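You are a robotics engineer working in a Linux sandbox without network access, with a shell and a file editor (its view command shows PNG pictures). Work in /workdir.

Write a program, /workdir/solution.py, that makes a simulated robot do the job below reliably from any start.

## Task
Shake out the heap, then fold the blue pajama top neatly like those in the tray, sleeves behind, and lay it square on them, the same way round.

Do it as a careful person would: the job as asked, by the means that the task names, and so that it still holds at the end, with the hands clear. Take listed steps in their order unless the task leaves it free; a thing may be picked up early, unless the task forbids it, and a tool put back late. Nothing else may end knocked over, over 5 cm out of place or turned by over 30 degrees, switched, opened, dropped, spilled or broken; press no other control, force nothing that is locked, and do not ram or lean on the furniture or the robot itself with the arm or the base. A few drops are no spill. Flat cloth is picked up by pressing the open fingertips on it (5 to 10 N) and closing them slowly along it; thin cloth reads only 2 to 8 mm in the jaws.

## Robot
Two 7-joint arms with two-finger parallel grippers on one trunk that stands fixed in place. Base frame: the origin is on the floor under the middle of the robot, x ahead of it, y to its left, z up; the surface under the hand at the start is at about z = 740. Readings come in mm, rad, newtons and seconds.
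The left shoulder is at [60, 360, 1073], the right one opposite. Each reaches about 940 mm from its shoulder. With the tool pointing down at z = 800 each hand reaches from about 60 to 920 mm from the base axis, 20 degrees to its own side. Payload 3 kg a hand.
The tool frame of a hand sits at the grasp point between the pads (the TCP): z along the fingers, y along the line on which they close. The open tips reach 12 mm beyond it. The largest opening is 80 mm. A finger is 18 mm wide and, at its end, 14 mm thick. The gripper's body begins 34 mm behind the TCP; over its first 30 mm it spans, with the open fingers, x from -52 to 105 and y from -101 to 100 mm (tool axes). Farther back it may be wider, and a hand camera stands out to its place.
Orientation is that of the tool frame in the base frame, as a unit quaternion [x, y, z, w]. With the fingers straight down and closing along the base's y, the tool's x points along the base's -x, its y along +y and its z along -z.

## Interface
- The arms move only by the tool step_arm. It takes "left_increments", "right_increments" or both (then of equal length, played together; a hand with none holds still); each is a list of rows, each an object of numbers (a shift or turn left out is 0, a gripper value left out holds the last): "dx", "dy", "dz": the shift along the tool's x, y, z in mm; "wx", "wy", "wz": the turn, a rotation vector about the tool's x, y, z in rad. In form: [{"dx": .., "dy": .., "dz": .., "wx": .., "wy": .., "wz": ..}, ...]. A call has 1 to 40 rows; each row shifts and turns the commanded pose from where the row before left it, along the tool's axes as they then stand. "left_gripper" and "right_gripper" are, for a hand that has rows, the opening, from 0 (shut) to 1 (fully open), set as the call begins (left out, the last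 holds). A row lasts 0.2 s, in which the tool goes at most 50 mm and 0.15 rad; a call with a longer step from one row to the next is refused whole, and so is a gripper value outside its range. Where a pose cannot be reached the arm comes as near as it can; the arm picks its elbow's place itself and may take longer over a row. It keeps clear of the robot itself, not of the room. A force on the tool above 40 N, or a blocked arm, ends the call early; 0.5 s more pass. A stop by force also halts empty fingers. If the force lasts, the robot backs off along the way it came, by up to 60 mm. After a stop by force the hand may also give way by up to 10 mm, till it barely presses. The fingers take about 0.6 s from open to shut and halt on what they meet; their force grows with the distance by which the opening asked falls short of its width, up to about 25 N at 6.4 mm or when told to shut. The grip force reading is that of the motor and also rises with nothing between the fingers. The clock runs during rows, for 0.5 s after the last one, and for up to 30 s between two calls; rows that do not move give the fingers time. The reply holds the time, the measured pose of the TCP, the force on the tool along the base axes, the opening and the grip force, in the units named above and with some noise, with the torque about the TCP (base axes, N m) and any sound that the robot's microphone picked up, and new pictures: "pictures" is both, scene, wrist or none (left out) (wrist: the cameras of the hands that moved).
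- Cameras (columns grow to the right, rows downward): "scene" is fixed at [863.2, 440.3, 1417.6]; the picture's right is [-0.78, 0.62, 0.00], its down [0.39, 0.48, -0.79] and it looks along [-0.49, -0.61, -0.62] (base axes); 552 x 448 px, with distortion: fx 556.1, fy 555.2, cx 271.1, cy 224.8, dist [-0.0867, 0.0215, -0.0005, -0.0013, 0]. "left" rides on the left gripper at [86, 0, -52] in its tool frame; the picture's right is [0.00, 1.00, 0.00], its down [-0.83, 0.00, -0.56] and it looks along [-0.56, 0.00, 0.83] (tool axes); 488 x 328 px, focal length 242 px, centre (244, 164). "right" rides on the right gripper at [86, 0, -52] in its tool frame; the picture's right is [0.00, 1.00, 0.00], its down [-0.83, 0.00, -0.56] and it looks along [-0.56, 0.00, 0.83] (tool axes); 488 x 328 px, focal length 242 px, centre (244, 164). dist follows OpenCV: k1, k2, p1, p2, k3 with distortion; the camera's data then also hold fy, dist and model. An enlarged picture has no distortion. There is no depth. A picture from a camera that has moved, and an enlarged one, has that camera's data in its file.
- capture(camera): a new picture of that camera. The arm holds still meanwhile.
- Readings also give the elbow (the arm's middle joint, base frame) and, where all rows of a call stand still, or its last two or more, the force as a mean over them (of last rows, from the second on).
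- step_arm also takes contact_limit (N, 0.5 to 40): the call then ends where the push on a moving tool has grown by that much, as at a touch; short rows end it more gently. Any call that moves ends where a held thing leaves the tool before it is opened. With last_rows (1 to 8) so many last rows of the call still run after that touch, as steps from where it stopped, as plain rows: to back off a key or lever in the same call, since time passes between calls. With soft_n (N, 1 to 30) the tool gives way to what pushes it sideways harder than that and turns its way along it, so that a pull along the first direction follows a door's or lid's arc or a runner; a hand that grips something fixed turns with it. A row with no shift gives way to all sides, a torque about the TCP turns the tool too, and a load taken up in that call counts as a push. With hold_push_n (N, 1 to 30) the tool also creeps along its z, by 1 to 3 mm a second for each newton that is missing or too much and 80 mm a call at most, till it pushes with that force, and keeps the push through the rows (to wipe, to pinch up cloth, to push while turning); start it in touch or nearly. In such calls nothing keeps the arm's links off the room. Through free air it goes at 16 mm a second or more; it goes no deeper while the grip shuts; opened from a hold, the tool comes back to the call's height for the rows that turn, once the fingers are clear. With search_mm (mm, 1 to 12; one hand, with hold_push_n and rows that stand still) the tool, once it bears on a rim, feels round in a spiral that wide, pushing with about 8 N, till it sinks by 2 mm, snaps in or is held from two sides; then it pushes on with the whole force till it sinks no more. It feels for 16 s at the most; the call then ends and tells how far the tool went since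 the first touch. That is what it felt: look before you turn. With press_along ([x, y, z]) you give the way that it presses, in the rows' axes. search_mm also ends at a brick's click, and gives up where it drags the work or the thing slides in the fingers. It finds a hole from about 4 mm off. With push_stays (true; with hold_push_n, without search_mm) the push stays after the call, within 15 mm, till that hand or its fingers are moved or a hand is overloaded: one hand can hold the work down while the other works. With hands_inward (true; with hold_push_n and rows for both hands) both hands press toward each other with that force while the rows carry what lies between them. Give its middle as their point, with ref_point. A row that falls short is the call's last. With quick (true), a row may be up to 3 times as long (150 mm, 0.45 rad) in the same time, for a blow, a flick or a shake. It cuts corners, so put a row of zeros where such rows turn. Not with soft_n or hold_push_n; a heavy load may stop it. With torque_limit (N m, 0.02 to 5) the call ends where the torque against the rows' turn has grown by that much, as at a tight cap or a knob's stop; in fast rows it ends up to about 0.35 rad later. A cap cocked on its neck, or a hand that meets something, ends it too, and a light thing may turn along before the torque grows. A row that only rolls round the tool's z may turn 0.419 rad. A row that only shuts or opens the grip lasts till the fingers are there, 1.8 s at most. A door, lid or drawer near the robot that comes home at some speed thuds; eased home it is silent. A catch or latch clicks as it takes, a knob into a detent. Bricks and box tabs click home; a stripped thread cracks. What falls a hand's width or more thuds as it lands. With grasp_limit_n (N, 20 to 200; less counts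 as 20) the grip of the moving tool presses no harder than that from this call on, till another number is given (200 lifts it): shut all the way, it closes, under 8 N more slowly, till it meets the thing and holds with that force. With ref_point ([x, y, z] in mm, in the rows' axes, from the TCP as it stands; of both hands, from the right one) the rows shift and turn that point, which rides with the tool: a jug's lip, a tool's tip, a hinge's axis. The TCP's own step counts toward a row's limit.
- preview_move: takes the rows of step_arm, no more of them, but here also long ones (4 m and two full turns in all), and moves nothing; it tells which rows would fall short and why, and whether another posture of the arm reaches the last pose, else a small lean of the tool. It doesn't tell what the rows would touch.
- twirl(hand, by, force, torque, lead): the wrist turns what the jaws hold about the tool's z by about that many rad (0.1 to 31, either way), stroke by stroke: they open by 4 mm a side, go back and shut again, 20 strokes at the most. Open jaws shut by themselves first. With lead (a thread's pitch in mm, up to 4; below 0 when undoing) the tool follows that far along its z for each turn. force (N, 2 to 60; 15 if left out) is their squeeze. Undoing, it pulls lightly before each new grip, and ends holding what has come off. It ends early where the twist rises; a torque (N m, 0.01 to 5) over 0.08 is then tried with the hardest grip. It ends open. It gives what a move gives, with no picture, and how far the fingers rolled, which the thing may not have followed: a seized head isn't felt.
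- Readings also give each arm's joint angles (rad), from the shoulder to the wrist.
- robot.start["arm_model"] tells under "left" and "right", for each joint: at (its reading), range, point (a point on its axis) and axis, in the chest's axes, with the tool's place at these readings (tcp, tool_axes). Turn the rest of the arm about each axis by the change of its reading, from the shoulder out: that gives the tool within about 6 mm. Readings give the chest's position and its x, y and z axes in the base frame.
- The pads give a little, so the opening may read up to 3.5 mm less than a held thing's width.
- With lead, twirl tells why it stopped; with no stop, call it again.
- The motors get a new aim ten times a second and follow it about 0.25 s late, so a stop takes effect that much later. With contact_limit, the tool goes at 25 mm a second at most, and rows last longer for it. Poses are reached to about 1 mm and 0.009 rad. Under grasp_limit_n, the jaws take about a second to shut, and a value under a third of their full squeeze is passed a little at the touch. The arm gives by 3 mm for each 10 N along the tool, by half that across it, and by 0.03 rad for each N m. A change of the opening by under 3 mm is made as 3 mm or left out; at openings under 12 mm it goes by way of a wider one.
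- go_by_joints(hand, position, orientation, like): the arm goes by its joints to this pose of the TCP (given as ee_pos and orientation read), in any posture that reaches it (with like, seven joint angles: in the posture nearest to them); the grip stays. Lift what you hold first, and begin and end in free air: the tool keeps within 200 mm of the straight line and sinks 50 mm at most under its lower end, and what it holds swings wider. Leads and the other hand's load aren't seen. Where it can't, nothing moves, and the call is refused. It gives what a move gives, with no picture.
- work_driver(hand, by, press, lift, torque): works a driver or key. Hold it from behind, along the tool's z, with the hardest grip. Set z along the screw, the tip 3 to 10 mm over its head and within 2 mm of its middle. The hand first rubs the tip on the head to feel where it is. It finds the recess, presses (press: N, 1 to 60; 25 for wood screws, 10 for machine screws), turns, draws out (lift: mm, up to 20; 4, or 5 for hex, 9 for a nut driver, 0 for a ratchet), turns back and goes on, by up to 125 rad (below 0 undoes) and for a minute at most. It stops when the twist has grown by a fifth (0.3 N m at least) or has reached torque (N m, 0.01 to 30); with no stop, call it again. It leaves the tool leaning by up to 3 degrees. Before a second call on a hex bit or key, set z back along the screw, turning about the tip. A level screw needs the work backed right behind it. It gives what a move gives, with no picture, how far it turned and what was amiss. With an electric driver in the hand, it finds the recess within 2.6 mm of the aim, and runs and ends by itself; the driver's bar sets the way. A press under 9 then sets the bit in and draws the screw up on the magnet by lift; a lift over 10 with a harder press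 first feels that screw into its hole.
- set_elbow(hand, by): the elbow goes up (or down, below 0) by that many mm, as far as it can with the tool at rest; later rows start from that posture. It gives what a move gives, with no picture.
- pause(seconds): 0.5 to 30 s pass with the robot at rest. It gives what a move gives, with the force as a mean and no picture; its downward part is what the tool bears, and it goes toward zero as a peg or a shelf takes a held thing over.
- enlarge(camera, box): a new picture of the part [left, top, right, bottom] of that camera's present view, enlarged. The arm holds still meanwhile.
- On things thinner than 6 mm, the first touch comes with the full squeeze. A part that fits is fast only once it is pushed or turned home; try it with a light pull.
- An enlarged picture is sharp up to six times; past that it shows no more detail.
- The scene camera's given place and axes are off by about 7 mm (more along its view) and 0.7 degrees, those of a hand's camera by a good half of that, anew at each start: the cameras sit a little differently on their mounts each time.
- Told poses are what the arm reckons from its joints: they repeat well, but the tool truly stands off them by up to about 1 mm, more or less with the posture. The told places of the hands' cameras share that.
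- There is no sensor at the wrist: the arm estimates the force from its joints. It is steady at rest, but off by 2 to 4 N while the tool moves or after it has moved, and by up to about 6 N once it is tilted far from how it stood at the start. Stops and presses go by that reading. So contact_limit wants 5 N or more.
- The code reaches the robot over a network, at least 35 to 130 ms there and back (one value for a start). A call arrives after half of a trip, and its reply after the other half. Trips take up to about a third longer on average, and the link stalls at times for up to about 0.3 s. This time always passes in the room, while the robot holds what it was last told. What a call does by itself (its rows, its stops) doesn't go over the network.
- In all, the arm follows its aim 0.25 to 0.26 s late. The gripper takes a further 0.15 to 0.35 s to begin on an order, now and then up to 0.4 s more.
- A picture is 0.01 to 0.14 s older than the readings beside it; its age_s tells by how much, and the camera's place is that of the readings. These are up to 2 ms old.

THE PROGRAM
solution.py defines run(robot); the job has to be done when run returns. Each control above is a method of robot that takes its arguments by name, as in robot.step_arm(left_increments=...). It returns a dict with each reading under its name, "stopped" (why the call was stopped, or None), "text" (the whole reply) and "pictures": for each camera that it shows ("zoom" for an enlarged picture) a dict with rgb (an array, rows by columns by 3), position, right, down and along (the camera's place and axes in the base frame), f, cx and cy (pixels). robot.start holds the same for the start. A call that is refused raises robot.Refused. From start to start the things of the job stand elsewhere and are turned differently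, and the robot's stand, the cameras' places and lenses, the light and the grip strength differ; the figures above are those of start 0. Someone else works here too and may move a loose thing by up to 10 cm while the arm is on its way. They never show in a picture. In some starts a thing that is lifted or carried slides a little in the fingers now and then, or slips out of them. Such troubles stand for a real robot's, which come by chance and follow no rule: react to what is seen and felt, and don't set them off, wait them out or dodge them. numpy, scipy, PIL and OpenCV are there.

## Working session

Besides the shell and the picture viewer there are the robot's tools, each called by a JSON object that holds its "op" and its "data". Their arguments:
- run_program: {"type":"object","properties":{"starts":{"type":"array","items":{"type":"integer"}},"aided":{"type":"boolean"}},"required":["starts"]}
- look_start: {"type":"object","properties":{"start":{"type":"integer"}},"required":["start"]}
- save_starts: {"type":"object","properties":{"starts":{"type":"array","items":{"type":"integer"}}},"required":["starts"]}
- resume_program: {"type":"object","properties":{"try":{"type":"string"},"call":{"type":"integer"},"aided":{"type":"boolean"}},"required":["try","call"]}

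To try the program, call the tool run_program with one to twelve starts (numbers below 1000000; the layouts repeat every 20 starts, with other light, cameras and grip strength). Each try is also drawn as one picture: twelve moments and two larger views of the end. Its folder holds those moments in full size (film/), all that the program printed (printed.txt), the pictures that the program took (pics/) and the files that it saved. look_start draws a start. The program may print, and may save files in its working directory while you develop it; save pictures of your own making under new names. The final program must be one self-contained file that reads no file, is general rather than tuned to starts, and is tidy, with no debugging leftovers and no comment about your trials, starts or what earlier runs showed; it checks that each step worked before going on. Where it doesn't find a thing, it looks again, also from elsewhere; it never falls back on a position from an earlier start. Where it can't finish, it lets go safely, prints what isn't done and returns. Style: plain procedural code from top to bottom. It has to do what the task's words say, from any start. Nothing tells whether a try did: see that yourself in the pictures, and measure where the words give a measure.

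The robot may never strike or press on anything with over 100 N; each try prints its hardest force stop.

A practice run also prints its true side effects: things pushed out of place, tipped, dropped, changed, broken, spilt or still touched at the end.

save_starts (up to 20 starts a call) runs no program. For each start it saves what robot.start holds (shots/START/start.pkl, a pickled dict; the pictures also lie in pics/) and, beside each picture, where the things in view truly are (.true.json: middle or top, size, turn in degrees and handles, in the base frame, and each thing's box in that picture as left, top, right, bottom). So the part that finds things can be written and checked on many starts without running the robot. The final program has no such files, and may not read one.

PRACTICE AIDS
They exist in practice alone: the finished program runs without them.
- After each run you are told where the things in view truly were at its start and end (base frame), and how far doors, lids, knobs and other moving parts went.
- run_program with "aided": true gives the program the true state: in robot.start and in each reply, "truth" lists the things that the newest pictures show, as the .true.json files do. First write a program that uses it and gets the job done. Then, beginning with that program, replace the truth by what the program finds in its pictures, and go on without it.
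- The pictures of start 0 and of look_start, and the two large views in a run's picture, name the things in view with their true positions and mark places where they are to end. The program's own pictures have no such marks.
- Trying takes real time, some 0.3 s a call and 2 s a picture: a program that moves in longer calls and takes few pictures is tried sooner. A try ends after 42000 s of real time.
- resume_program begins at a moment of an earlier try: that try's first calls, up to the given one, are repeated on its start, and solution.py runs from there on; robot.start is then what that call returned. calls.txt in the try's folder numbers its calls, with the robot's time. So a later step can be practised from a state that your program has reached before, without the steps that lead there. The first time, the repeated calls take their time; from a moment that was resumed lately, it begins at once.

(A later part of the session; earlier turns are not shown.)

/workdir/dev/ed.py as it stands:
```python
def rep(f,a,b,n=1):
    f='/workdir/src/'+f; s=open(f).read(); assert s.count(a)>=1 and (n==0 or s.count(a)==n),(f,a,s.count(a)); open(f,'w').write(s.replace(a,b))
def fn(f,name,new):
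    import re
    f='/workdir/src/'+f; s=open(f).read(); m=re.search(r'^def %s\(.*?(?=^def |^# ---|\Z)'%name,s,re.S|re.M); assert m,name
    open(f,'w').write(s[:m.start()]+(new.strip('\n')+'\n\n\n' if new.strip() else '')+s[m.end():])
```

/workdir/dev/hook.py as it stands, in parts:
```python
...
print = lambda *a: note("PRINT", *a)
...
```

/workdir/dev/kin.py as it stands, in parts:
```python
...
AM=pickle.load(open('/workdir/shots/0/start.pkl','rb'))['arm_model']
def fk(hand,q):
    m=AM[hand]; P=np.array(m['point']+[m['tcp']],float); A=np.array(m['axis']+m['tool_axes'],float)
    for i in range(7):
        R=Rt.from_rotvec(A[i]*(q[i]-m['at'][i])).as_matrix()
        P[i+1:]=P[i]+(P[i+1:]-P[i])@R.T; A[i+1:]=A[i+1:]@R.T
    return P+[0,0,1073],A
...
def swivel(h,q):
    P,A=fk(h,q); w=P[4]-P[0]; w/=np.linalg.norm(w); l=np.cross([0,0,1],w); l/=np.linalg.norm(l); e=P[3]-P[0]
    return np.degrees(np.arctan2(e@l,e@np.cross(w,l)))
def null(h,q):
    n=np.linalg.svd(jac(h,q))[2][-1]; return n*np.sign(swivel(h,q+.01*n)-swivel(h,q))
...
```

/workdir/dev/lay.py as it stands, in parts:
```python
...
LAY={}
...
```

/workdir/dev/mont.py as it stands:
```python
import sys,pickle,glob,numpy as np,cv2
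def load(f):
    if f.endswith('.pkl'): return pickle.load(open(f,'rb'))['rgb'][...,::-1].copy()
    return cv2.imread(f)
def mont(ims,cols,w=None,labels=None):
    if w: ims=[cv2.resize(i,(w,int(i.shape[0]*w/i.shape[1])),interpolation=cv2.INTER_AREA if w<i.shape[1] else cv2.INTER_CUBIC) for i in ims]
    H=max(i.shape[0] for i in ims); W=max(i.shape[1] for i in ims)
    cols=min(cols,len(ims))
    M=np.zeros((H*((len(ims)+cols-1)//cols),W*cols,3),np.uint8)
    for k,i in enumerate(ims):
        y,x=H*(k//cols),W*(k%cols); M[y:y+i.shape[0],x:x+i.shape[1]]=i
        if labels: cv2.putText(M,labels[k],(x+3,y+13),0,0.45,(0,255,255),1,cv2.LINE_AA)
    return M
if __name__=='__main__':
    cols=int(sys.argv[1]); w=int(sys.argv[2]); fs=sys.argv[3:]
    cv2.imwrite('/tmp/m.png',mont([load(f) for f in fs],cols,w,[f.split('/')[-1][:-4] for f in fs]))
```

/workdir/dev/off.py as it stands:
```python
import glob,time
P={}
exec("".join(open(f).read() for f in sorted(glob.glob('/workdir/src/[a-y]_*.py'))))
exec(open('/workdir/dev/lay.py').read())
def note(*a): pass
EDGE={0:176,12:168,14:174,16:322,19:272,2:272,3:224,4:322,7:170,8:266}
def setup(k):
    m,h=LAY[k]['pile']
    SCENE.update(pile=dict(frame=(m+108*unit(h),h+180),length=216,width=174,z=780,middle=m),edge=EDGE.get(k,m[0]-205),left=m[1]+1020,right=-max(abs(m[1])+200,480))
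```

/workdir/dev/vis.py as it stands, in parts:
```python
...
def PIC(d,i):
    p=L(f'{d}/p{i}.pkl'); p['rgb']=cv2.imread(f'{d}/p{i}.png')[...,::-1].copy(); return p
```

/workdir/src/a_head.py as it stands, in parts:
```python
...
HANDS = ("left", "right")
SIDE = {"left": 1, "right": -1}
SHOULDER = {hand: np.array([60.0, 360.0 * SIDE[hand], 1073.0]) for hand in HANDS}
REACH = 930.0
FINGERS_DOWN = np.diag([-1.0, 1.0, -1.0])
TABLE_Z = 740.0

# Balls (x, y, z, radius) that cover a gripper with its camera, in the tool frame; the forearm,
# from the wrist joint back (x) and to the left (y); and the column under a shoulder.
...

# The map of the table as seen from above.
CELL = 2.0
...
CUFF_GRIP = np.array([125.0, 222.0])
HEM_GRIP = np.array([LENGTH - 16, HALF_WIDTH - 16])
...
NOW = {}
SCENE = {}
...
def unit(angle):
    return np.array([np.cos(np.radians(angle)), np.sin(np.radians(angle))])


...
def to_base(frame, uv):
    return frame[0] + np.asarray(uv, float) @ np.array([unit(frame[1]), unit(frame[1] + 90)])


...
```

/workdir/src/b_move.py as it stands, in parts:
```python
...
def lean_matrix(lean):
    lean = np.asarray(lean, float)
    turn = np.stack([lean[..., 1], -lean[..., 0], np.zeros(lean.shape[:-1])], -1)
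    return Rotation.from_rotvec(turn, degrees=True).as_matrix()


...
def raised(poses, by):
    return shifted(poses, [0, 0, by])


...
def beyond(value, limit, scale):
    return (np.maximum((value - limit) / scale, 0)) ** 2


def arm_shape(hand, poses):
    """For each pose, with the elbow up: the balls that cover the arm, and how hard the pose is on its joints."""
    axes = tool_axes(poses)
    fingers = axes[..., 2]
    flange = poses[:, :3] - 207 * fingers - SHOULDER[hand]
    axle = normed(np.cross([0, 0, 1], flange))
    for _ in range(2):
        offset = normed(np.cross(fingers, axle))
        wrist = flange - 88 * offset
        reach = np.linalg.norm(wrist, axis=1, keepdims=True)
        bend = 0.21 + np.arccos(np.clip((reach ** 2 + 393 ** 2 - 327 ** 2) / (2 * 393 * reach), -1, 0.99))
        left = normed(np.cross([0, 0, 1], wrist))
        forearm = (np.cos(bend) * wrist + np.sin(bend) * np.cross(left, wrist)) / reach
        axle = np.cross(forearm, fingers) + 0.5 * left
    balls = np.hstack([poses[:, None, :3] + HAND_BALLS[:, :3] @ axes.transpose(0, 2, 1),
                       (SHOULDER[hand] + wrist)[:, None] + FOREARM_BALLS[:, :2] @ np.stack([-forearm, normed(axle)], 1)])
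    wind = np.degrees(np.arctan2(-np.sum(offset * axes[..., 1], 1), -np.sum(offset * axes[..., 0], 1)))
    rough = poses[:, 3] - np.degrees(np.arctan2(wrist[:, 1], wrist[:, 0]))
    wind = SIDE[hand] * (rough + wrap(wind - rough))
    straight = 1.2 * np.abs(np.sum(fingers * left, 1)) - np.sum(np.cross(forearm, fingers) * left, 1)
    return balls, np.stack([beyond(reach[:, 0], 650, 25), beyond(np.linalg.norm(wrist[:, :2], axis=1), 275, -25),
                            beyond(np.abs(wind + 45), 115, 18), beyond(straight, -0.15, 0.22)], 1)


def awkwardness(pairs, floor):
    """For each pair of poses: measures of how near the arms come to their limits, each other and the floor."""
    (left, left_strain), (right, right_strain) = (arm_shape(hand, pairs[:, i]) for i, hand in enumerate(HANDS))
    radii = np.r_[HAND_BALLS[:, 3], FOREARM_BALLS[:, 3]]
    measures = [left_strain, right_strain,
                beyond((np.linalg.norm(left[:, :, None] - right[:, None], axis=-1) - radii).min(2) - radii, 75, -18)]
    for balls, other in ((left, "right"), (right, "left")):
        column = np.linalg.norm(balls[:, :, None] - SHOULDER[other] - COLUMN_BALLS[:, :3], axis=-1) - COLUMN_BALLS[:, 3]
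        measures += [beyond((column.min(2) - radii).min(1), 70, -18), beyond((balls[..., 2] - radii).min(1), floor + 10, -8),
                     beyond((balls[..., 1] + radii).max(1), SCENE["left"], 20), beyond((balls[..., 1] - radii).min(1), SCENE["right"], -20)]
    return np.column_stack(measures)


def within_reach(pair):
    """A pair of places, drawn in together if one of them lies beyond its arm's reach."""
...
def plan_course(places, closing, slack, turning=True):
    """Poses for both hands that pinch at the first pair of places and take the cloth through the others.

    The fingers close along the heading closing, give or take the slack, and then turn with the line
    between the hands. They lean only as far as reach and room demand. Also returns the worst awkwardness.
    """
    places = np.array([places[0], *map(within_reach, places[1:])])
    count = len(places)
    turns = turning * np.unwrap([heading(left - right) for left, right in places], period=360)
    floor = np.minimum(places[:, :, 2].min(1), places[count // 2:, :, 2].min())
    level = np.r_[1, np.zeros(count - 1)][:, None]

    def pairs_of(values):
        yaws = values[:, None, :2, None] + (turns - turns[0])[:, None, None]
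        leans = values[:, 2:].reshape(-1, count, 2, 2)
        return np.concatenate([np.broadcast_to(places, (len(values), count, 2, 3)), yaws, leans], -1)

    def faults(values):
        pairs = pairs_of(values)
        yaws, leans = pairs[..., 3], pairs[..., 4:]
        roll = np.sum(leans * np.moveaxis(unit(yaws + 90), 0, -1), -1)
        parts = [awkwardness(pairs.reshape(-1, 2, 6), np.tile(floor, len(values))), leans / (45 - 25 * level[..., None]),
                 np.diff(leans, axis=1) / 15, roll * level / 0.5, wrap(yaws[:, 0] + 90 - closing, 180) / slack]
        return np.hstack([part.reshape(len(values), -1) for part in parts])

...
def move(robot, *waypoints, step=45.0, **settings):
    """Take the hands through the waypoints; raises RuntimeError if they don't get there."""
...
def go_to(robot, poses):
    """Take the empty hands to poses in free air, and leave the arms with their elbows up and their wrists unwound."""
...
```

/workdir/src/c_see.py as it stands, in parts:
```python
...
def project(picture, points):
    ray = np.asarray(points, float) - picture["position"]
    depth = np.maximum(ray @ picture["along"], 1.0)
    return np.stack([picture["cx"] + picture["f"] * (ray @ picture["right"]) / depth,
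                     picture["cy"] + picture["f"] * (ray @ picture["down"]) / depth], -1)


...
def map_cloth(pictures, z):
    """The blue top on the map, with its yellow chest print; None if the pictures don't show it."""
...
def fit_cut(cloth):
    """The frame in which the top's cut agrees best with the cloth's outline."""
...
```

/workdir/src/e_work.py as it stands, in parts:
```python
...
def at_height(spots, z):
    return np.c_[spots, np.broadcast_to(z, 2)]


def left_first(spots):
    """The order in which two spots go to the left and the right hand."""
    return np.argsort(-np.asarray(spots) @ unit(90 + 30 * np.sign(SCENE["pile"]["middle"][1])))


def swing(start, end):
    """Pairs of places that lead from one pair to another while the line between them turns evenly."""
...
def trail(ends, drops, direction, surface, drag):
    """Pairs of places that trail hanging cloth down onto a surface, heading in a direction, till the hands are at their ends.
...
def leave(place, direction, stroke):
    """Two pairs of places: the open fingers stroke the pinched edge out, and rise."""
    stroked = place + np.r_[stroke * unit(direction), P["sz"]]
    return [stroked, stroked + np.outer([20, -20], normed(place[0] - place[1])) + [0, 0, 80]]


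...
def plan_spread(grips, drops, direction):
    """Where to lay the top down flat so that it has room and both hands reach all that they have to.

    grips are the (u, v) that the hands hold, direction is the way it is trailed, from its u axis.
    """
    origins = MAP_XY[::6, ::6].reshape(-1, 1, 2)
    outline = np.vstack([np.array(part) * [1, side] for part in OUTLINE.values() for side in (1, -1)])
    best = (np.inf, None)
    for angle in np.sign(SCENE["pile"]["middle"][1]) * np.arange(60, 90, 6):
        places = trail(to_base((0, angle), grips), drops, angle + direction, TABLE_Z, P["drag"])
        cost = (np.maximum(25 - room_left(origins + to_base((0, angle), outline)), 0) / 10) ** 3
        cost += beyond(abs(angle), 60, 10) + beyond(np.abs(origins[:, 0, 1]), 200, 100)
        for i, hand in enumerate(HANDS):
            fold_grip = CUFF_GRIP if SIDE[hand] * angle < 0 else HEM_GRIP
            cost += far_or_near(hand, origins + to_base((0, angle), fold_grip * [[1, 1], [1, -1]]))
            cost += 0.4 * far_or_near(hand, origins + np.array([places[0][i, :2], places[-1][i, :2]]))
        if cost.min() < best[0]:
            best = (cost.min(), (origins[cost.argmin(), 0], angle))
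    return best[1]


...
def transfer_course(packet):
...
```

View /tmp/m.png

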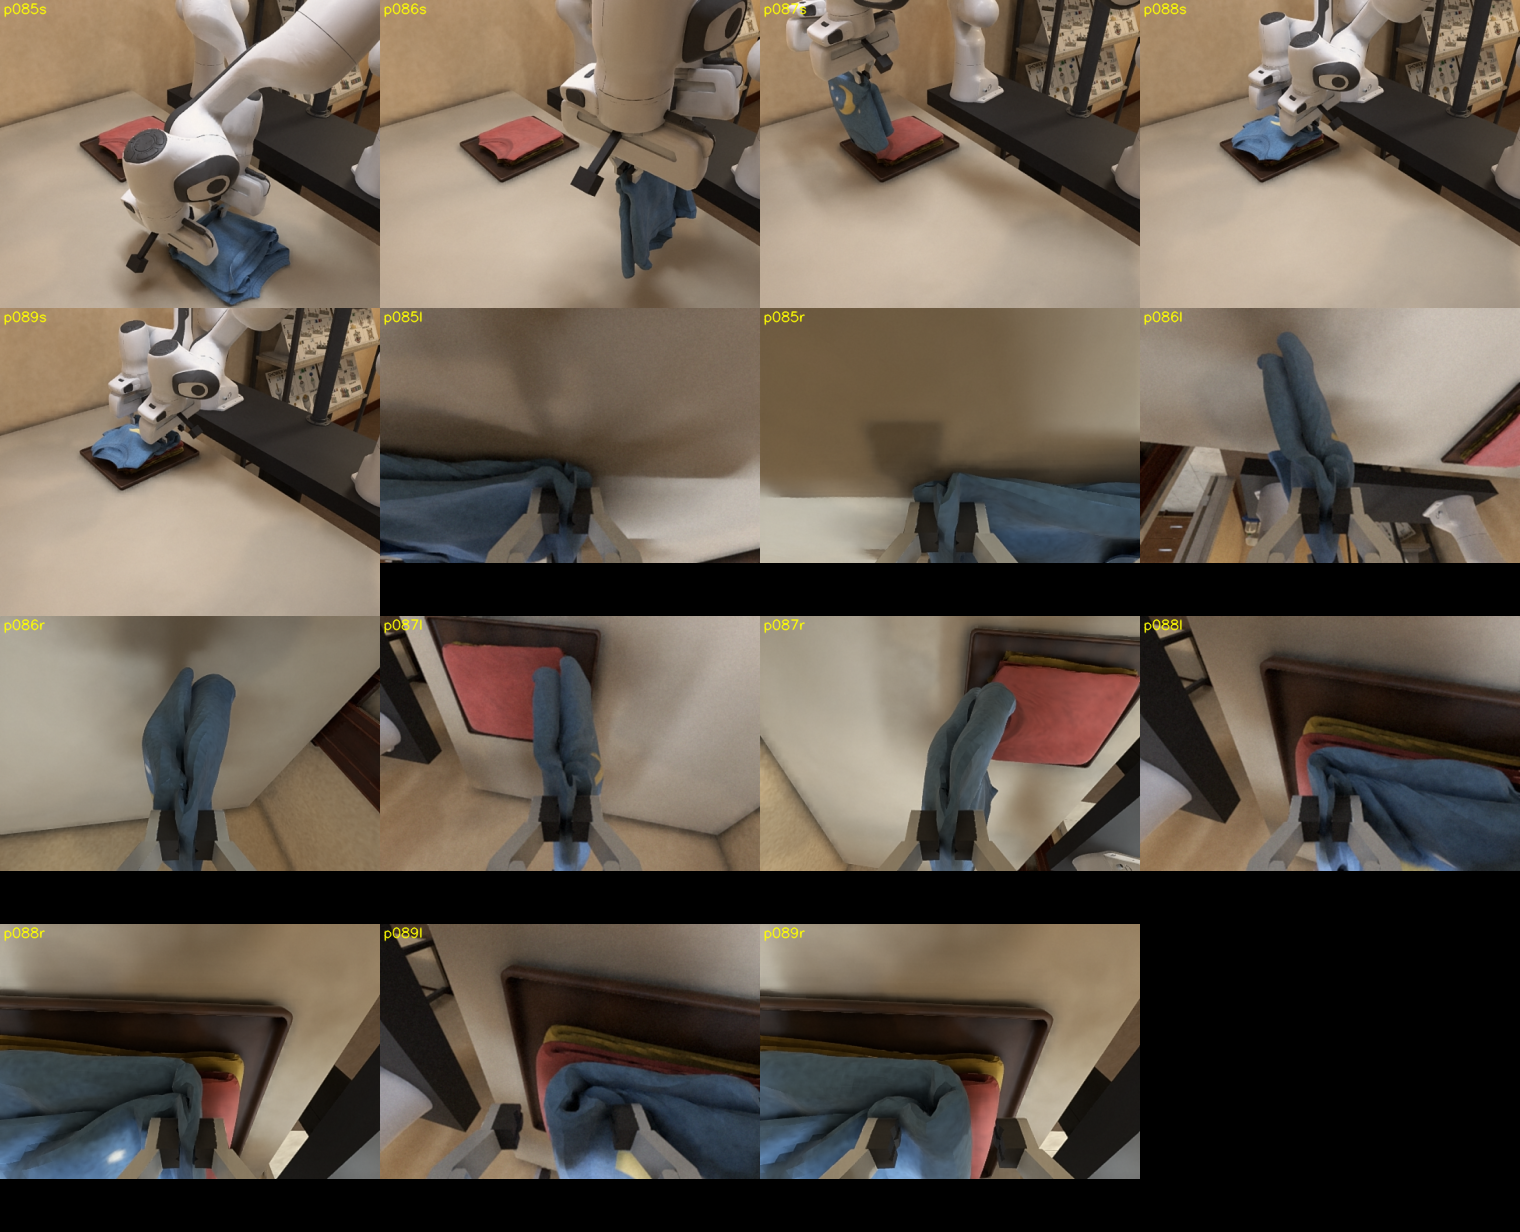

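```bash
cd /workdir/runs && cat > /tmp/s.py <<'E'
exec(open('/workdir/dev/vis.py').read())
ims=[];labs=[]
for d in sorted(glob.glob('010_*'),key=lambda d:int(d.split('start')[1])):
    rows=[r for r in map(str.split,open(d+'/maps.txt')) if r[1].endswith('z') and len(r)>2]
    if len(rows)<5: continue
    t=open(d+'/log.txt').read(); n=t.count(' state ')
    for r in (rows[n-1],rows[n+1]):
        pics=[PIC(d,i) for i in r[1:]]; z=float(r[0]); c=map_cloth(pics,z)
        if r is rows[n-1]: fr=fit_cut(c)
        hw=260 if r is rows[n-1] else 130
        uv=np.stack(np.meshgrid(np.arange(-30,460,1.3),np.arange(-hw,hw,1.3),indexing='ij'),-1)
        P3=np.dstack([to_base(fr,uv),np.full(uv.shape[:2],z)]); pp=project(pics[0],P3).astype(np.float32)
        im=cv2.remap(pics[0]['rgb'][...,::-1],pp[...,0],pp[...,1],cv2.INTER_LINEAR)
        if hw==260: a=im
        else: ims.append(np.hstack([a,im])); labs.append(d)
cv2.imwrite('/tmp/m.png',mont(ims,3,510,labs))
E
python3 /tmp/s.py
```

```text
(no output)
```

View /tmp/m.png

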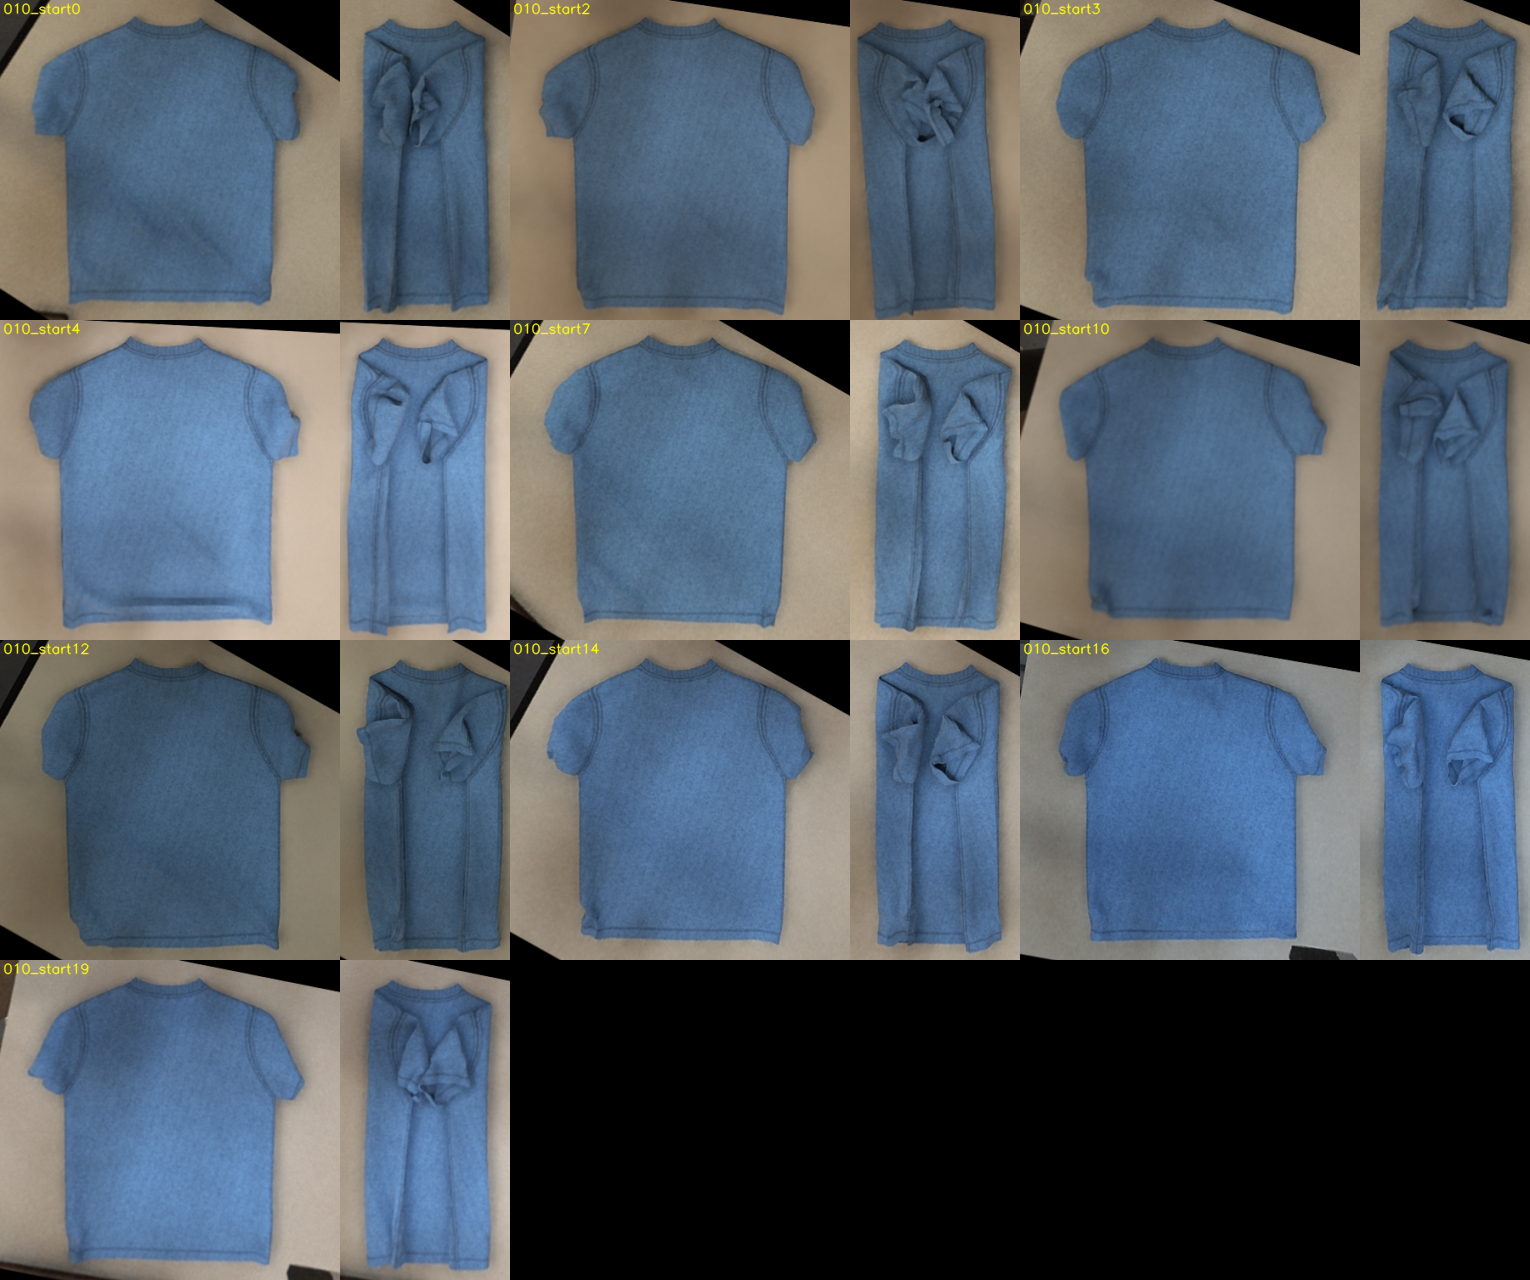

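```bash
cd /workdir/runs && for k in 19 10 0; do echo == $k; grep -E "packet|carry" 010_start$k/log.txt | cut -c1-250; n=$(grep carry 010_start$k/log.txt | sed -E 's/^#([0-9]+).*/\1/'); awk -v a=$((n+4)) -v b=$((n+9)) '/^#/{k=substr($1,2)+0} k>=a&&k<=b' 010_start$k/trace.txt | grep -v '!' | sed -E 's/ q\[.*//; s/ F\[[^]]*\]//; s/ corners:.*//; s/ r[0-9]+ step_arm.*//; s/lies_open:[0-9.]+//' | tr -d '\n' | sed 's/#/\n#/g; s/  */ /g'; echo; done
```

```text
== 19
#81 t155 packet {frame:[[521 387] -78] length:219 width:187 excess:4 fill:0.95}
#81 t155 carry 0.30 {left:[635 201 754 -167 -14 -3] right:[491 171 754 12 14 2.93]} {left:[609 -106 985 -84 -8 -8] right:[623 -252 985 96 5 4]} {left:[400 -125 820 -84 -13 -11] right:[414 -272 820 96 -3 -0.59]}

#85 t167.8 l [634.2, 201.1, 762.6] gap 6.8 29.0 r [491.7, 173.6, 761.2] gap 8.2 20.6 T {own_corners:[[585 360 752] [493 328 754] [517 232 749] [594 249 751]] neck:[527 364 742] top_z:782
#86 t171.0 l [606.3, 337.4, 1019.1] gap 6.6 28.9 r [464.4, 306.4, 1016.6] gap 7.6 18.1 T {own_corners:[[586 368 845] [485 353 849] [496 334 930] [577 340 942]] neck:[543 348 800] top_z:1028
#87 t176.7 l [607.8, -105.7, 1024.5] gap 6.2 26.5 r [620.0, -252.0, 1022.0] gap 7.2 16.0 T {own_corners:[[575 -113 849] [601 -240 847] [606 -223 913] [601 -134 941]] neck:[609 -168 799] top_z:1030
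#88 t180.9 l [399.2, -125.4, 821.1] gap 6.2 26.8 r [414.3, -271.6, 819.4] gap 7.2 16.6 T {own_corners:[[521 -110 789] [548 -255 794] [500 -223 802] [461 -151 796]] neck:[595 -162 785] top_z:828
#89 t182.9 l [398.9, -125.4, 821.2] gap 49.6 0.0 r [414.3, -272.5, 818.7] gap 50.0 0.0 T {own_corners:[[527 -112 789] [549 -255 792] [502 -223 801] [465 -152 793]] neck:[596 -165 785] top_z:833
#90 t184.8 l [353.7, -108.7, 903.1] gap 49.6 0.0 r [370.8, -295.5, 903.9] gap 50.0 0.1 T {own_corners:[[526 -112 788] [548 -255 792] [501 -223 801] [464 -152 796]] neck:[596 -165 785] top_z:824
== 10
#81 t140 packet {frame:[[488 270] -73] length:220 width:188 excess:11 fill:0.96}
#81 t140 carry 2.32 {left:[620 90 754 -161 -12 -4] right:[478 47 754 17 11 3]} {left:[677 -306 987 -97 39 -42] right:[655 -453 987 82 1.45 4]} {left:[461 -273 813 -97 -14 -13] right:[439 -420 813 82 2.07 5]}

#85 t152.4 l [619.6, 88.7, 762.2] gap 6.8 9.3 r [479.3, 48.8, 761.0] gap 7.1 23.8 T {own_corners:[[536 257 748] [437 224 754] [473 145 758] [558 146 753]] neck:[491 245 742] top_z:784
#86 t155.8 l [577.7, 230.0, 1021.9] gap 6.5 7.8 r [435.3, 186.7, 1021.2] gap 6.8 23.6 T {own_corners:[[556 249 820] [435 211 828] [456 212 888] [536 224 909]] neck:[501 210 801] top_z:1030
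#87 t163.2 l [677.8, -304.3, 1024.5] gap 6.1 6.3 r [653.7, -453.7, 1025.9] gap 6.5 23.0 T {own_corners:[[684 -328 826] [645 -466 830] [645 -442 887] [684 -354 915]] neck:[688 -391 809] top_z:1034
#88 t167.5 l [460.8, -275.0, 816.5] gap 4.4 27.2 r [439.2, -419.5, 815.8] gap 6.8 23.1 T {own_corners:[[630 -298 792] [598 -447 791] [554 -421 797] [552 -327 795]] neck:[637 -376 788] top_z:822
#89 t169.3 l [458.5, -275.0, 815.9] gap 49.3 0.1 r [438.6, -419.9, 814.3] gap 49.6 0.0 T {own_corners:[[633 -298 792] [600 -448 790] [555 -421 798] [555 -328 795]] neck:[638 -378 788] top_z:820
#90 t171.9 l [420.9, -247.6, 895.5] gap 49.6 0.2 r [391.4, -432.9, 897.6] gap 49.6 0.0 T {own_corners:[[612 -284 790] [591 -436 791] [545 -413 797] [535 -317 795]] neck:[624 -360 788] top_z:818
== 0
#81 t126 packet {frame:[[354 252] -56] length:231 width:181 excess:4 fill:0.96}
#81 t126 carry 2.81 {left:[533 111 754 -135 -10 -10] right:[415 33 754 47 7 8]} {left:[483 -245 989 -48 -0.77 -21] right:[554 -366 989 134 -7 20]} {left:[292 -357 813 -48 -0.79 -25] right:[363 -478 813 134 -12 14]}

#85 t133.3 l [532.2, 109.6, 761.3] gap 6.2 25.2 r [415.9, 33.9, 760.8] gap 6.9 24.8 T {own_corners:[[425 245 752] [344 187 762] [364 100 751] [431 141 760]] neck:[366 237 742] top_z:776
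#86 t137.3 l [450.5, 235.4, 1022.8] gap 6.0 25.5 r [332.1, 157.9, 1022.9] gap 6.9 25.3 T {own_corners:[[442 263 845] [322 196 841] [315 170 892] [374 212 896]] neck:[392 191 789] top_z:1030
#87 t143.6 l [484.9, -243.4, 1029.5] gap 5.6 24.1 r [555.0, -366.1, 1027.0] gap 6.4 25.3 T {own_corners:[[451 -245 851] [519 -366 845] [543 -376 893] [507 -319 895]] neck:[529 -297 792] top_z:1037
#88 t148.0 l [292.3, -356.8, 814.7] gap 5.7 25.0 r [363.6, -477.9, 813.6] gap 6.9 24.8 T {own_corners:[[384 -249 772] [467 -397 802] [455 -412 803] [427 -360 799]] neck:[500 -306 778] top_z:825
#89 t149.8 l [289.0, -359.4, 817.6] gap 48.4 0.2 r [363.7, -478.0, 813.9] gap 49.3 0.0 T {own_corners:[[388 -247 770] [469 -395 801] [456 -410 803] [429 -359 799]] neck:[501 -306 775] top_z:826
#90 t152.4 l [245.1, -360.4, 880.6] gap 49.8 0.1 r [333.8, -518.1, 884.5] gap 49.4 0.1 T {own_corners:[[366 -259 771] [447 -408 803] [435 -419 803] [407 -368 800]] neck:[480 -317 788] top_z:822
```

```bash
cd /workdir && cp -r src dev/src_012 && cat > /tmp/q.py <<'E'
import sys; sys.path.insert(0,'/workdir/dev')
from kin import *
np.set_printoptions(linewidth=220,suppress=True,precision=2)
for q4 in (3.03,2.9,2.8,1.2,1.0,.8,.6,.47):
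    P,A=fk('left',[0,0,0,q4,0,1,0]); print(q4,round(np.linalg.norm(P[4]-P[0])),end='; ')
print()
# envelope with berths
HB2=np.array([[0,-72,-64,34,36],[0,72,-64,34,36],[0,0,-66,50,30],[84,0,-55,26,15],[62,0,-122,26,15],[0,0,-135,50,36],[0,0,-195,52,36],[0,0,-242,52,30]],float)
FB2=np.array([[0,0,0,52,52],[0,80,0,55,0],[90,0,0,30,62],[100,80,0,35,0],[180,30,0,55,35],[270,0,0,60,30],[370,0,0,110,0]],float)
def b2(h,q):
    P,A=fk(h,q); f=-A[4]*(1 if h=='left' else -1)
    return np.vstack([P[7]+HB2[:,:3]@A[7:],P[4]+FB2[:,:2]@np.array([-f,A[5]])])
R=np.r_[HB2[:,3:].sum(1),FB2[:,3:].sum(1)]
def c2(q):
    C=cdist(b2('left',q[0]),b2('right',q[1]))-R-R[:,None]; k=np.unravel_index(C.argmin(),C.shape); return round(C.min()),int(k[0]),int(k[1])
D=pickle.load(open('/tmp/D.pkl','rb')); H=('left','right'); ev=[]; seen=set()
for ti,i,lab,q,g,r in D:
    s=(r[i]-q[i])@null(H[i],q[i])
    if (lab in 'RF' or abs(s)>.13) and ti not in seen: ev.append(c2(g)); seen.add(ti)
ev.sort(reverse=True); print(ev[:40]); print(np.percentile([e[0] for e in ev],[90,75,50,25]))
E
python3 /tmp/q.py; python3 -c "import scipy,cv2,numpy;print(scipy.__version__,cv2.__version__,numpy.__version__)"; nproc
```

```text
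3.03 215; 2.9 257; 2.8 289; 1.2 672; 1.0 694; 0.8 710; 0.6 718; 0.47 719; 
[(8, 6, 6), (6, 6, 6), (6, 6, 6), (6, 1, 9), (4, 0, 2), (-2, 6, 6), (-4, 8, 0), (-5, 8, 6), (-7, 6, 6), (-12, 5, 0), (-13, 8, 1), (-13, 1, 6), (-14, 8, 7), (-14, 8, 5), (-14, 6, 6), (-14, 0, 1), (-15, 8, 7), (-15, 5, 5), (-15, 0, 2), (-16, 8, 7), (-16, 8, 5), (-16, 8, 0), (-16, 2, 1), (-18, 8, 6), (-18, 1, 2), (-19, 10, 7), (-19, 8, 7), (-19, 8, 7), (-19, 8, 7), (-19, 8, 6), (-19, 6, 7), (-20, 10, 7), (-20, 8, 6), (-20, 8, 5), (-20, 8, 1), (-21, 8, 7), (-21, 8, 7), (-21, 8, 6), (-22, 10, 7), (-22, 8, 7)]
[-21. -29. -48. -70.]
1.16.1 4.12.0 2.3.5
2
```

```bash
cd /workdir && cat > /tmp/e.py <<'E'
exec(open('/workdir/dev/ed.py').read())
s=open('/workdir/src/a_head.py').read()
a=s.index('# Balls (x, y, z'); b=s.index('# The map of the table')
s=s[:a]+'''# Balls (x, y, z, radius, berth) that cover a gripper with its camera, in the tool frame, and the
# forearm, from the wrist joint back (x) and to the left (y). The berth is what the robot keeps
# clear around them; where it lacks that room, it swings an elbow out wide.
HAND_BALLS = np.array([[0, -72, -64, 34, 36], [0, 72, -64, 34, 36], [0, 0, -72, 48, 32], [84, 0, -55, 26, 15],
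                       [62, 0, -122, 26, 15], [0, 0, -135, 50, 36], [0, 0, -195, 52, 41], [0, 0, -242, 52, 30]])
FOREARM_BALLS = np.array([[0, 0, 0, 52, 48], [0, 80, 0, 55, 0], [90, 0, 0, 30, 58], [100, 80, 0, 35, 0],
                          [180, 30, 0, 55, 30], [270, 0, 0, 60, 30], [370, 0, 0, 110, 0]])
RADII, BERTHS = np.vstack([HAND_BALLS, FOREARM_BALLS])[:, 3:].T
COLUMN_BALLS = np.array([[0, 0, 0, 110], [0, 0, -130, 90], [0, 0, -250, 90]])

'''+s[b:]
open('/workdir/src/a_head.py','w').write(s)
rep('b_move.py','''    return balls, np.stack([beyond(reach[:, 0], 650, 25), beyond(np.linalg.norm(wrist[:, :2], axis=1), 275, -25),''',
'''    return balls, np.stack([beyond(reach[:, 0], 670, 22), beyond(np.linalg.norm(wrist * [1, 1, 0.6], axis=1), 262, -15),''')
fn('b_move.py','awkwardness','''
def awkwardness(pairs, floor):
    """For each pair of poses: measures of how near the arms come to their limits, each other, the walls and the floor."""
    (left, left_strain), (right, right_strain) = (arm_shape(hand, pairs[:, i]) for i, hand in enumerate(HANDS))
    room = RADII + BERTHS
    apart = (np.linalg.norm(left[:, :, None] - right[:, None], axis=-1) - room).min(2) - room
    measures = [left_strain, right_strain, beyond(apart, 28, -9)]
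    for balls, other in ((left, "right"), (right, "left")):
        column = np.linalg.norm(balls[:, :, None] - SHOULDER[other] - COLUMN_BALLS[:, :3], axis=-1) - COLUMN_BALLS[:, 3]
        measures += [beyond((column.min(2) - room).min(1), 28, -9), beyond((balls[..., 2] - RADII).min(1), floor + 8, -6),
                     beyond((balls[..., 1] + RADII).max(1), SCENE["left"] - 15, 12),
                     beyond((balls[..., 1] - RADII).min(1), SCENE["right"] + 15, -12)]
    return np.column_stack(measures)
''')
rep('b_move.py','''        return np.concatenate([np.broadcast_to(places, (len(values), count, 2, 3)), yaws, leans], -1)''',
'''        upward = lean_matrix(leans.reshape(-1, 2))[:, :, 2].reshape(-1, count, 2, 3)
        return np.concatenate([places + FINGERTIP * (upward - [0, 0, 1]), yaws, leans], -1)''')
rep('b_move.py','''        roll = np.sum(leans * np.moveaxis(unit(yaws + 90), 0, -1), -1)
''','''        pitch, roll = (np.sum(leans * np.moveaxis(unit(yaws + turn), 0, -1), -1) for turn in (0, 90))
''')
rep('b_move.py','''leans / (45 - 25 * level[..., None]),
                 np.diff(leans, axis=1) / 15, roll * level / 0.5, wrap''','''leans / 45,
                 np.diff(leans, axis=1) / 20, (pitch - pitch[:, :1]) / 25, roll * level, wrap''')
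rep('b_move.py','''    level = np.r_[1, np.zeros(count - 1)][:, None]
''','''    level = np.r_[2, 0.15 * (places[1:, :, 2].min(1) < floor[1:] + 15)][:, None]
''')
rep('a_head.py','REACH = 930.0\n','REACH = 932.0\nFINGERTIP = 14.0\n')
E
python3 /tmp/e.py
cat > dev/sim.py <<'E'
# offline minimum-norm arm simulator
import sys; sys.path.insert(0,'/workdir/dev')
import kin,pickle
def _rot(a,t):
    K=np.array([[0,-a[2],a[1]],[a[2],0,-a[0]],[-a[1],a[0],0]]); return np.eye(3)+np.sin(t)*K+(1-np.cos(t))*K@K
_M={h:(np.array(kin.AM[h]['point']+[kin.AM[h]['tcp']],float),np.array(kin.AM[h]['axis']+kin.AM[h]['tool_axes'],float),np.array(kin.AM[h]['at']),np.array(kin.AM[h]['range'])) for h in HANDS}
def FK(h,q):
    Pp,A,at,_=_M[h]; Pp=Pp.copy(); A=A.copy()
    for i in range(7):
        R=_rot(A[i],q[i]-at[i]); Pp[i+1:]=Pp[i]+(Pp[i+1:]-Pp[i])@R.T; A[i+1:]=A[i+1:]@R.T
    return Pp+[0,0,1073],A
def ik(h,q,pos,axes,n=6):
    q=q.copy()
    for _ in range(n):
        Pp,A=FK(h,q); e=np.r_[(pos-Pp[7])/1000,0.5*np.cross(A[7:],axes.T).sum(0)]
        if np.abs(e).max()<3e-4: break
        J=np.vstack([np.cross(A[:7],Pp[7]-Pp[:7]).T/1000,A[:7].T]); d=J.T@np.linalg.solve(J@J.T+1e-4*np.eye(6),e)
        q+=d*min(1,.15/np.abs(d).max())
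    return q,np.linalg.norm(FK(h,q)[0][7]-pos)
def true_balls(h,q):
    Pp,A=FK(h,q); f=-A[4]*SIDE[h]
    return np.vstack([Pp[7]+HAND_BALLS[:,:3]@A[7:],Pp[4]+FOREARM_BALLS[:,:2]@np.array([-f,A[5]])])
def margins(Q):
    L,R=(true_balls(h,Q[h]) for h in HANDS); room=RADII+BERTHS
    C=spatial.distance.cdist(L,R)-room-room[:,None]
    jl=np.array([np.minimum(Q[h]-_M[h][3][:,0],_M[h][3][:,1]-Q[h]) for h in HANDS])
    return dict(clear=C.min(),joint=100*jl.min(),q4=100*min(Q[h][3] for h in HANDS),wall=min(SCENE.get('left',500)-(L[:,1]+RADII).max(),(R[:,1]-RADII).min()-SCENE.get('right',-560)),
        low=min((L[:,2]-RADII).min(),(R[:,2]-RADII).min())-740,sw=-max(abs(kin.swivel(h,Q[h])) for h in HANDS))
def elbow_up(h,q):
    Pp,A=FK(h,q)
    for _ in range(60):
        s=kin.swivel(h,q)
        if abs(s)<2: break
        q=ik(h,q-np.sign(s)*.04*kin.null(h,q),Pp[7],A[7:].T)[0]
    return q
class Sim:
    Refused=KeyError
    def __init__(s,k=0):
        st=pickle.load(open(f'/workdir/shots/{k}/start.pkl','rb')); s.Q={h:np.array(st[h+'_joint angles']) for h in HANDS}; s.reset(); s.gap={h:80 for h in HANDS}; s.start=s.out(); NOW.update(s.start); s.rows=0
    def reset(s): m=getattr(s,'m',None); s.m={}; return m
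    def out(s):
        o={'stopped':None,'text':'','pictures':{h:None for h in HANDS}}
        for h in HANDS:
            Pp,A=FK(h,s.Q[h]); o.update({h+'_ee_pos':Pp[7],h+'_orientation':Rotation.from_matrix(A[7:].T).as_quat(),h+'_joint angles':s.Q[h],h+'_elbow':Pp[3],h+'_finger_gap':s.gap[h]})
        return o
    def log(s,**m):
        for k,v in {**margins(s.Q),**m}.items(): s.m[k]=min(s.m.get(k,1e9),v)
    def step_arm(s,**kw):
        cur={h:(lambda r:[r[0][7],r[1][7:].T])(FK(h,s.Q[h])) for h in HANDS if h+'_increments' in kw}
        n=len(kw[list(cur)[0]+'_increments']); assert 0<n<=40; s.rows+=n
        for h in cur:
            if h+'_gripper' in kw: s.gap[h]=max(3,80*kw[h+'_gripper'])
        for i in range(n):
            err=0
            for h,c in cur.items():
                v=np.array(list(kw[h+'_increments'][i].values())); assert kw.get('quick') or (np.linalg.norm(v[:3])<=50 and np.linalg.norm(v[3:])<=.15),v
                c[0]=c[0]+c[1]@v[:3]; c[1]=c[1]@Rotation.from_rotvec(v[3:]).as_matrix()
                s.Q[h],e=ik(h,s.Q[h],*c); err=max(err,e)
            s.log(err=-err)
            if kw.get('contact_limit') and len(cur)==2 and np.linalg.norm(cur['left'][0]-cur['right'][0])>440: break
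        return s.out()
    def set_elbow(s,hand,by):
        s.Q[hand]=elbow_up(hand,s.Q[hand]); s.log(); s.m['el']=s.m.get('el',0)+1; return s.out()
    def go_by_joints(s,hand,**kw): return s.set_elbow(hand,0)
def ms(m): return ' '.join('%s%d'%(k[:2],v) for k,v in m.items())
def bad(m):
    lim=dict(clear=10,joint=12,q4=85,wall=10,low=14,sw=-30,err=-2)
    return ' '.join('%s%d'%(k,v) for k,v in m.items() if v<lim.get(k,1e9))
E
cat > /tmp/h.py <<'E'
exec(open('/workdir/dev/off.py').read()); exec(open('/workdir/dev/sim.py').read())
P.update(drag=50,end=1,top=36,tin=12,tv=20,stroke=15,sz=0)
import re
src=open('/workdir/src/e_work.py').read()
f=re.search(r'^def plan_spread.*?(?=^def )',src,re.S|re.M).group(0).replace('np.arange(60, 90, 6)','np.array([ANG])'); exec(f)
def look(near):
    x,y=np.clip(near,[430,-130],[560,130])
    return {hand: np.array([x, y + 165 * SIDE[hand], 1170, -90 * SIDE[hand], 0, np.clip((near[1] - y) / 9, -20, 20) + 8 * SIDE[hand]]) for hand in HANDS}
def arc(spots,line,inward):
    spots=np.array(spots)[left_first(spots)]; radii=(line-spots)@unit(inward)-14
    pl=[at_height(spots+np.outer(radii*(1-unit(a)[0]),unit(inward)),754+.75*radii*unit(a)[1]+a/9) for a in (0,35,70,110,145,180)]
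    return plan_course(pl+leave(pl[-1],inward,40),inward,8,False)
for k in map(int,sys.argv[1].split(',')):
  for ANG in map(int,sys.argv[2].split(',')):
    setup(k); SCENE['left']=min(SCENE['left']-25,660); grips=HEM_GRIP*[[1,1],[1,-1]]; goal=plan_spread(grips,[416]*2,0)
    lay=trail(to_base(goal,grips),[416]*2,goal[1],TABLE_Z,50); y=max(LAY[k]['pile'][0][1]+380,0); x=max(SCENE['edge']+50,340)+235
    sp=np.array([[x,y+140],[x,y-140]]); lf=[at_height(sp,754),at_height(sp,800)]; lf+=swing(lf[-1]+[0,0,150],at_height(lay[2][:,:2],lay[0][:,2]+20))
    C={'spread':plan_course(lf+lay+leave(lay[-1],goal[1],30),90,25)}
    for side in (-1,1): C['s%d'%side]=arc(to_base(goal,np.array([CUFF_GRIP,HEM_GRIP])*[1,side]),to_base(goal,[0,side*94]),goal[1]-90*side)
    C['hem']=arc(to_base(goal,[[420,68],[420,-68]]),to_base(goal,[230,0]),goal[1]+180)
    C['A']=transfer_course(dict(frame=goal,length=226,width=184))
    r=Sim(k); out=''
    for n,(c,w) in C.items():
        go_to(r,look(to_base(goal,[215,0]))); r.reset()
        try: move(r,raised(c[0],120),*c)
        except RuntimeError: pass
        out+=' |%s %.1f %s'%(n,w,bad(r.m))
    print(k,ANG,goal[0],out,flush=True)
E
export OMP_NUM_THREADS=1; time (python3 /tmp/h.py 0,4,19 30,40,50,60,72 > /tmp/o1 & python3 /tmp/h.py 8,14,16 30,40,50,60,72 > /tmp/o2; wait); cat /tmp/o1 /tmp/o2
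```

```text
0 30 [276.  40.]  |spread 0.2  |s-1 5.7 clear-32 joint-207 q475 wall-57 sw-53 err-20 |s1 0.0 joint-343 |hem 2.1 joint-436 err-2 |A 2.7 joint-372 wall-4
0 40 [300. 136.]  |spread 0.3  |s-1 5.3 clear-53 joint-116 sw-42 err-17 |s1 0.0  |hem 1.6 clear5 |A 3.1 clear7 wall-12
0 50 [324. 256.]  |spread 0.2  |s-1 0.1  |s1 0.0  |hem 1.0  |A 2.7 clear6 wall-4 sw-32
0 60 [360. 268.]  |spread 0.2  |s-1 0.1  |s1 0.0  |hem 1.1 clear5 sw-30 |A 2.7 clear-1 wall-4 sw-37
0 72 [408. 256.]  |spread 0.2 clear8 |s-1 1.5 joint-10 sw-33 err-6 |s1 0.0 clear-3 joint-78 q472 |hem 1.6 clear-131 joint-185 q457 sw-68 err-174 |A 2.7 clear-48 joint-197 q456 sw-43 err-77
4 30 [372. 100.]  |spread 0.7  |s-1 8.7 clear-79 joint11 q444 sw-156 err-14 |s1 1.4  |hem 5.4 q447 |A 1.5 clear-5 wall5
4 40 [420. 148.]  |spread 2.2  |s-1 14.3 clear-55 q451 err-38 |s1 2.0 joint-1 |hem 5.5 joint-154 q4-144 low-10 sw-171 err-3 |A 1.5 joint-150 q4-140 wall-91 sw-53
4 50 [456. 196.]  |spread 2.2  |s-1 0.0  |s1 2.1  |hem 11.0 q456 err-27 |A 1.5 clear-5 wall5
4 60 [492. 220.]  |spread 2.2  |s-1 0.0  |s1 1.8  |hem 12.4 clear4 q450 low13 err-32 |A 1.5 clear-9 wall4
4 72 [540. 280.]  |spread 2.4 q483 |s-1 0.0  |s1 2.1  |hem 9.5 clear-71 joint-112 q4-101 low13 sw-159 err-20 |A 1.8 clear-67 joint-111 q4-100 wall3 low13 sw-167
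19 30 [336. 208.]  |spread 0.2  |s-1 4.2 clear-88 |s1 2.4 q479 sw-34 |hem 0.7  |A 0.5 clear-1 sw-35
19 40 [408. 220.]  |spread 0.7  |s-1 8.5 clear-84 q456 |s1 3.0 joint-133 q440 sw-101 err-146 |hem 3.7 clear-86 joint-143 q4-64 sw-102 |A 0.5 clear-71 joint-156 q4-145 wall-110 sw-134
19 50 [480. 220.]  |spread 2.1  |s-1 0.0  |s1 3.4 q470 |hem 12.8 clear7 q450 low13 err-34 |A 0.6 clear0
19 60 [444. 400.]  |spread 0.2  |s-1 1.9 joint-127 err-30 |s1 6.4 joint-81 q457 low13 err-7 |hem 1.6 joint-73 |A 1.7 clear2 joint-91
19 72 [492. 412.]  |spread 0.3  |s-1 2.7 joint-51 err-23 |s1 2.5 joint-45 |hem 2.1 clear9 joint-55 low13 |A 2.3 clear1 joint-86 low12
8 30 [324.  52.]  |spread 1.2  |s-1 6.4 clear-33 joint-93 q446 sw-168 err-4 |s1 0.2 joint-184 q452 sw-86 err-164 |hem 3.4 clear-34 joint-101 q477 |A 1.5 clear-17 joint-79 wall-98
8 40 [360. 112.]  |spread 0.7  |s-1 8.3 clear-91 joint3 q440 sw-165 err-13 |s1 0.4 clear6 joint-15 |hem 5.0 joint-34 q453 |A 1.5 clear9 joint-34 wall3
8 50 [408. 172.]  |spread 1.1  |s-1 0.0  |s1 0.8  |hem 6.3 q455 err-5 |A 1.6 wall3
8 60 [444. 232.]  |spread 0.9  |s-1 0.0  |s1 1.0  |hem 5.0 q454 wall-6 |A 1.6 wall4
8 72 [492. 280.]  |spread 1.8 wall8 |s-1 0.1  |s1 0.0  |hem 3.4 q478 wall-12 sw-30 |A 1.8 wall-17
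14 30 [276.  40.]  |spread 0.2 sw-32 |s-1 5.7 clear-32 joint-207 q475 wall4 sw-52 err-23 |s1 0.0 joint-344 |hem 2.1 joint-437 err-3 |A 2.1 joint-395 wall3
14 40 [288.  88.]  |spread 0.2  |s-1 6.9 clear-80 joint-16 q462 sw-45 |s1 0.0 clear-120 joint-183 q459 sw-85 err-93 |hem 1.9 clear-52 joint-93 |A 2.3 clear-49 joint-190 wall-82
14 50 [324. 196.]  |spread 0.2  |s-1 0.0  |s1 0.0  |hem 1.4 sw-33 |A 2.1 joint9 wall1
14 60 [360. 244.]  |spread 0.2  |s-1 0.1  |s1 0.0  |hem 1.3 clear5 sw-30 |A 2.2 joint8 wall2
14 72 [408. 244.]  |spread 0.3 clear7 |s-1 1.0 joint-16 sw-39 err-8 |s1 0.0 clear-5 joint-78 q463 |hem 2.8 clear-30 joint-148 q446 wall-69 sw-109 err-175 |A 2.7 clear-14 joint-201 q436 sw-139 err-153
16 30 [372.  76.]  |spread 0.9  |s-1 11.0 clear-82 joint9 q433 low13 sw-173 err-21 |s1 1.1 joint-185 q446 sw-76 err-167 |hem 6.9 clear-21 joint-173 q4-162 low-16 sw-179 err-8 |A 2.4 clear-35 joint-162 q4-151 wall-78 sw-178 err-29
16 40 [408. 136.]  |spread 1.9  |s-1 19.2 clear-47 joint-75 q441 low10 sw-171 err-40 |s1 1.5 joint-163 q4-152 low-4 sw-168 |hem 4.8 joint-164 q4-153 sw-167 |A 2.3 clear-51 joint-151 q4-140 wall-2 sw-179
16 50 [456. 172.]  |spread 2.2  |s-1 0.0  |s1 1.8  |hem 12.9 clear8 q447 low13 err-29 |A 2.4 clear7 wall-1
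16 60 [492. 220.]  |spread 2.2  |s-1 0.0  |s1 1.8  |hem 12.4 clear5 q450 low13 err-32 |A 2.4 clear-14 wall-1
16 72 [540. 280.]  |spread 2.4  |s-1 0.0  |s1 2.1  |hem 9.5 clear-69 joint-112 q4-102 low13 sw-162 err-20 |A 2.4 clear-47 joint-111 q4-101 wall-1 sw-170
real	0m40.314s
user	1m17.415s
sys	0m2.638s
```

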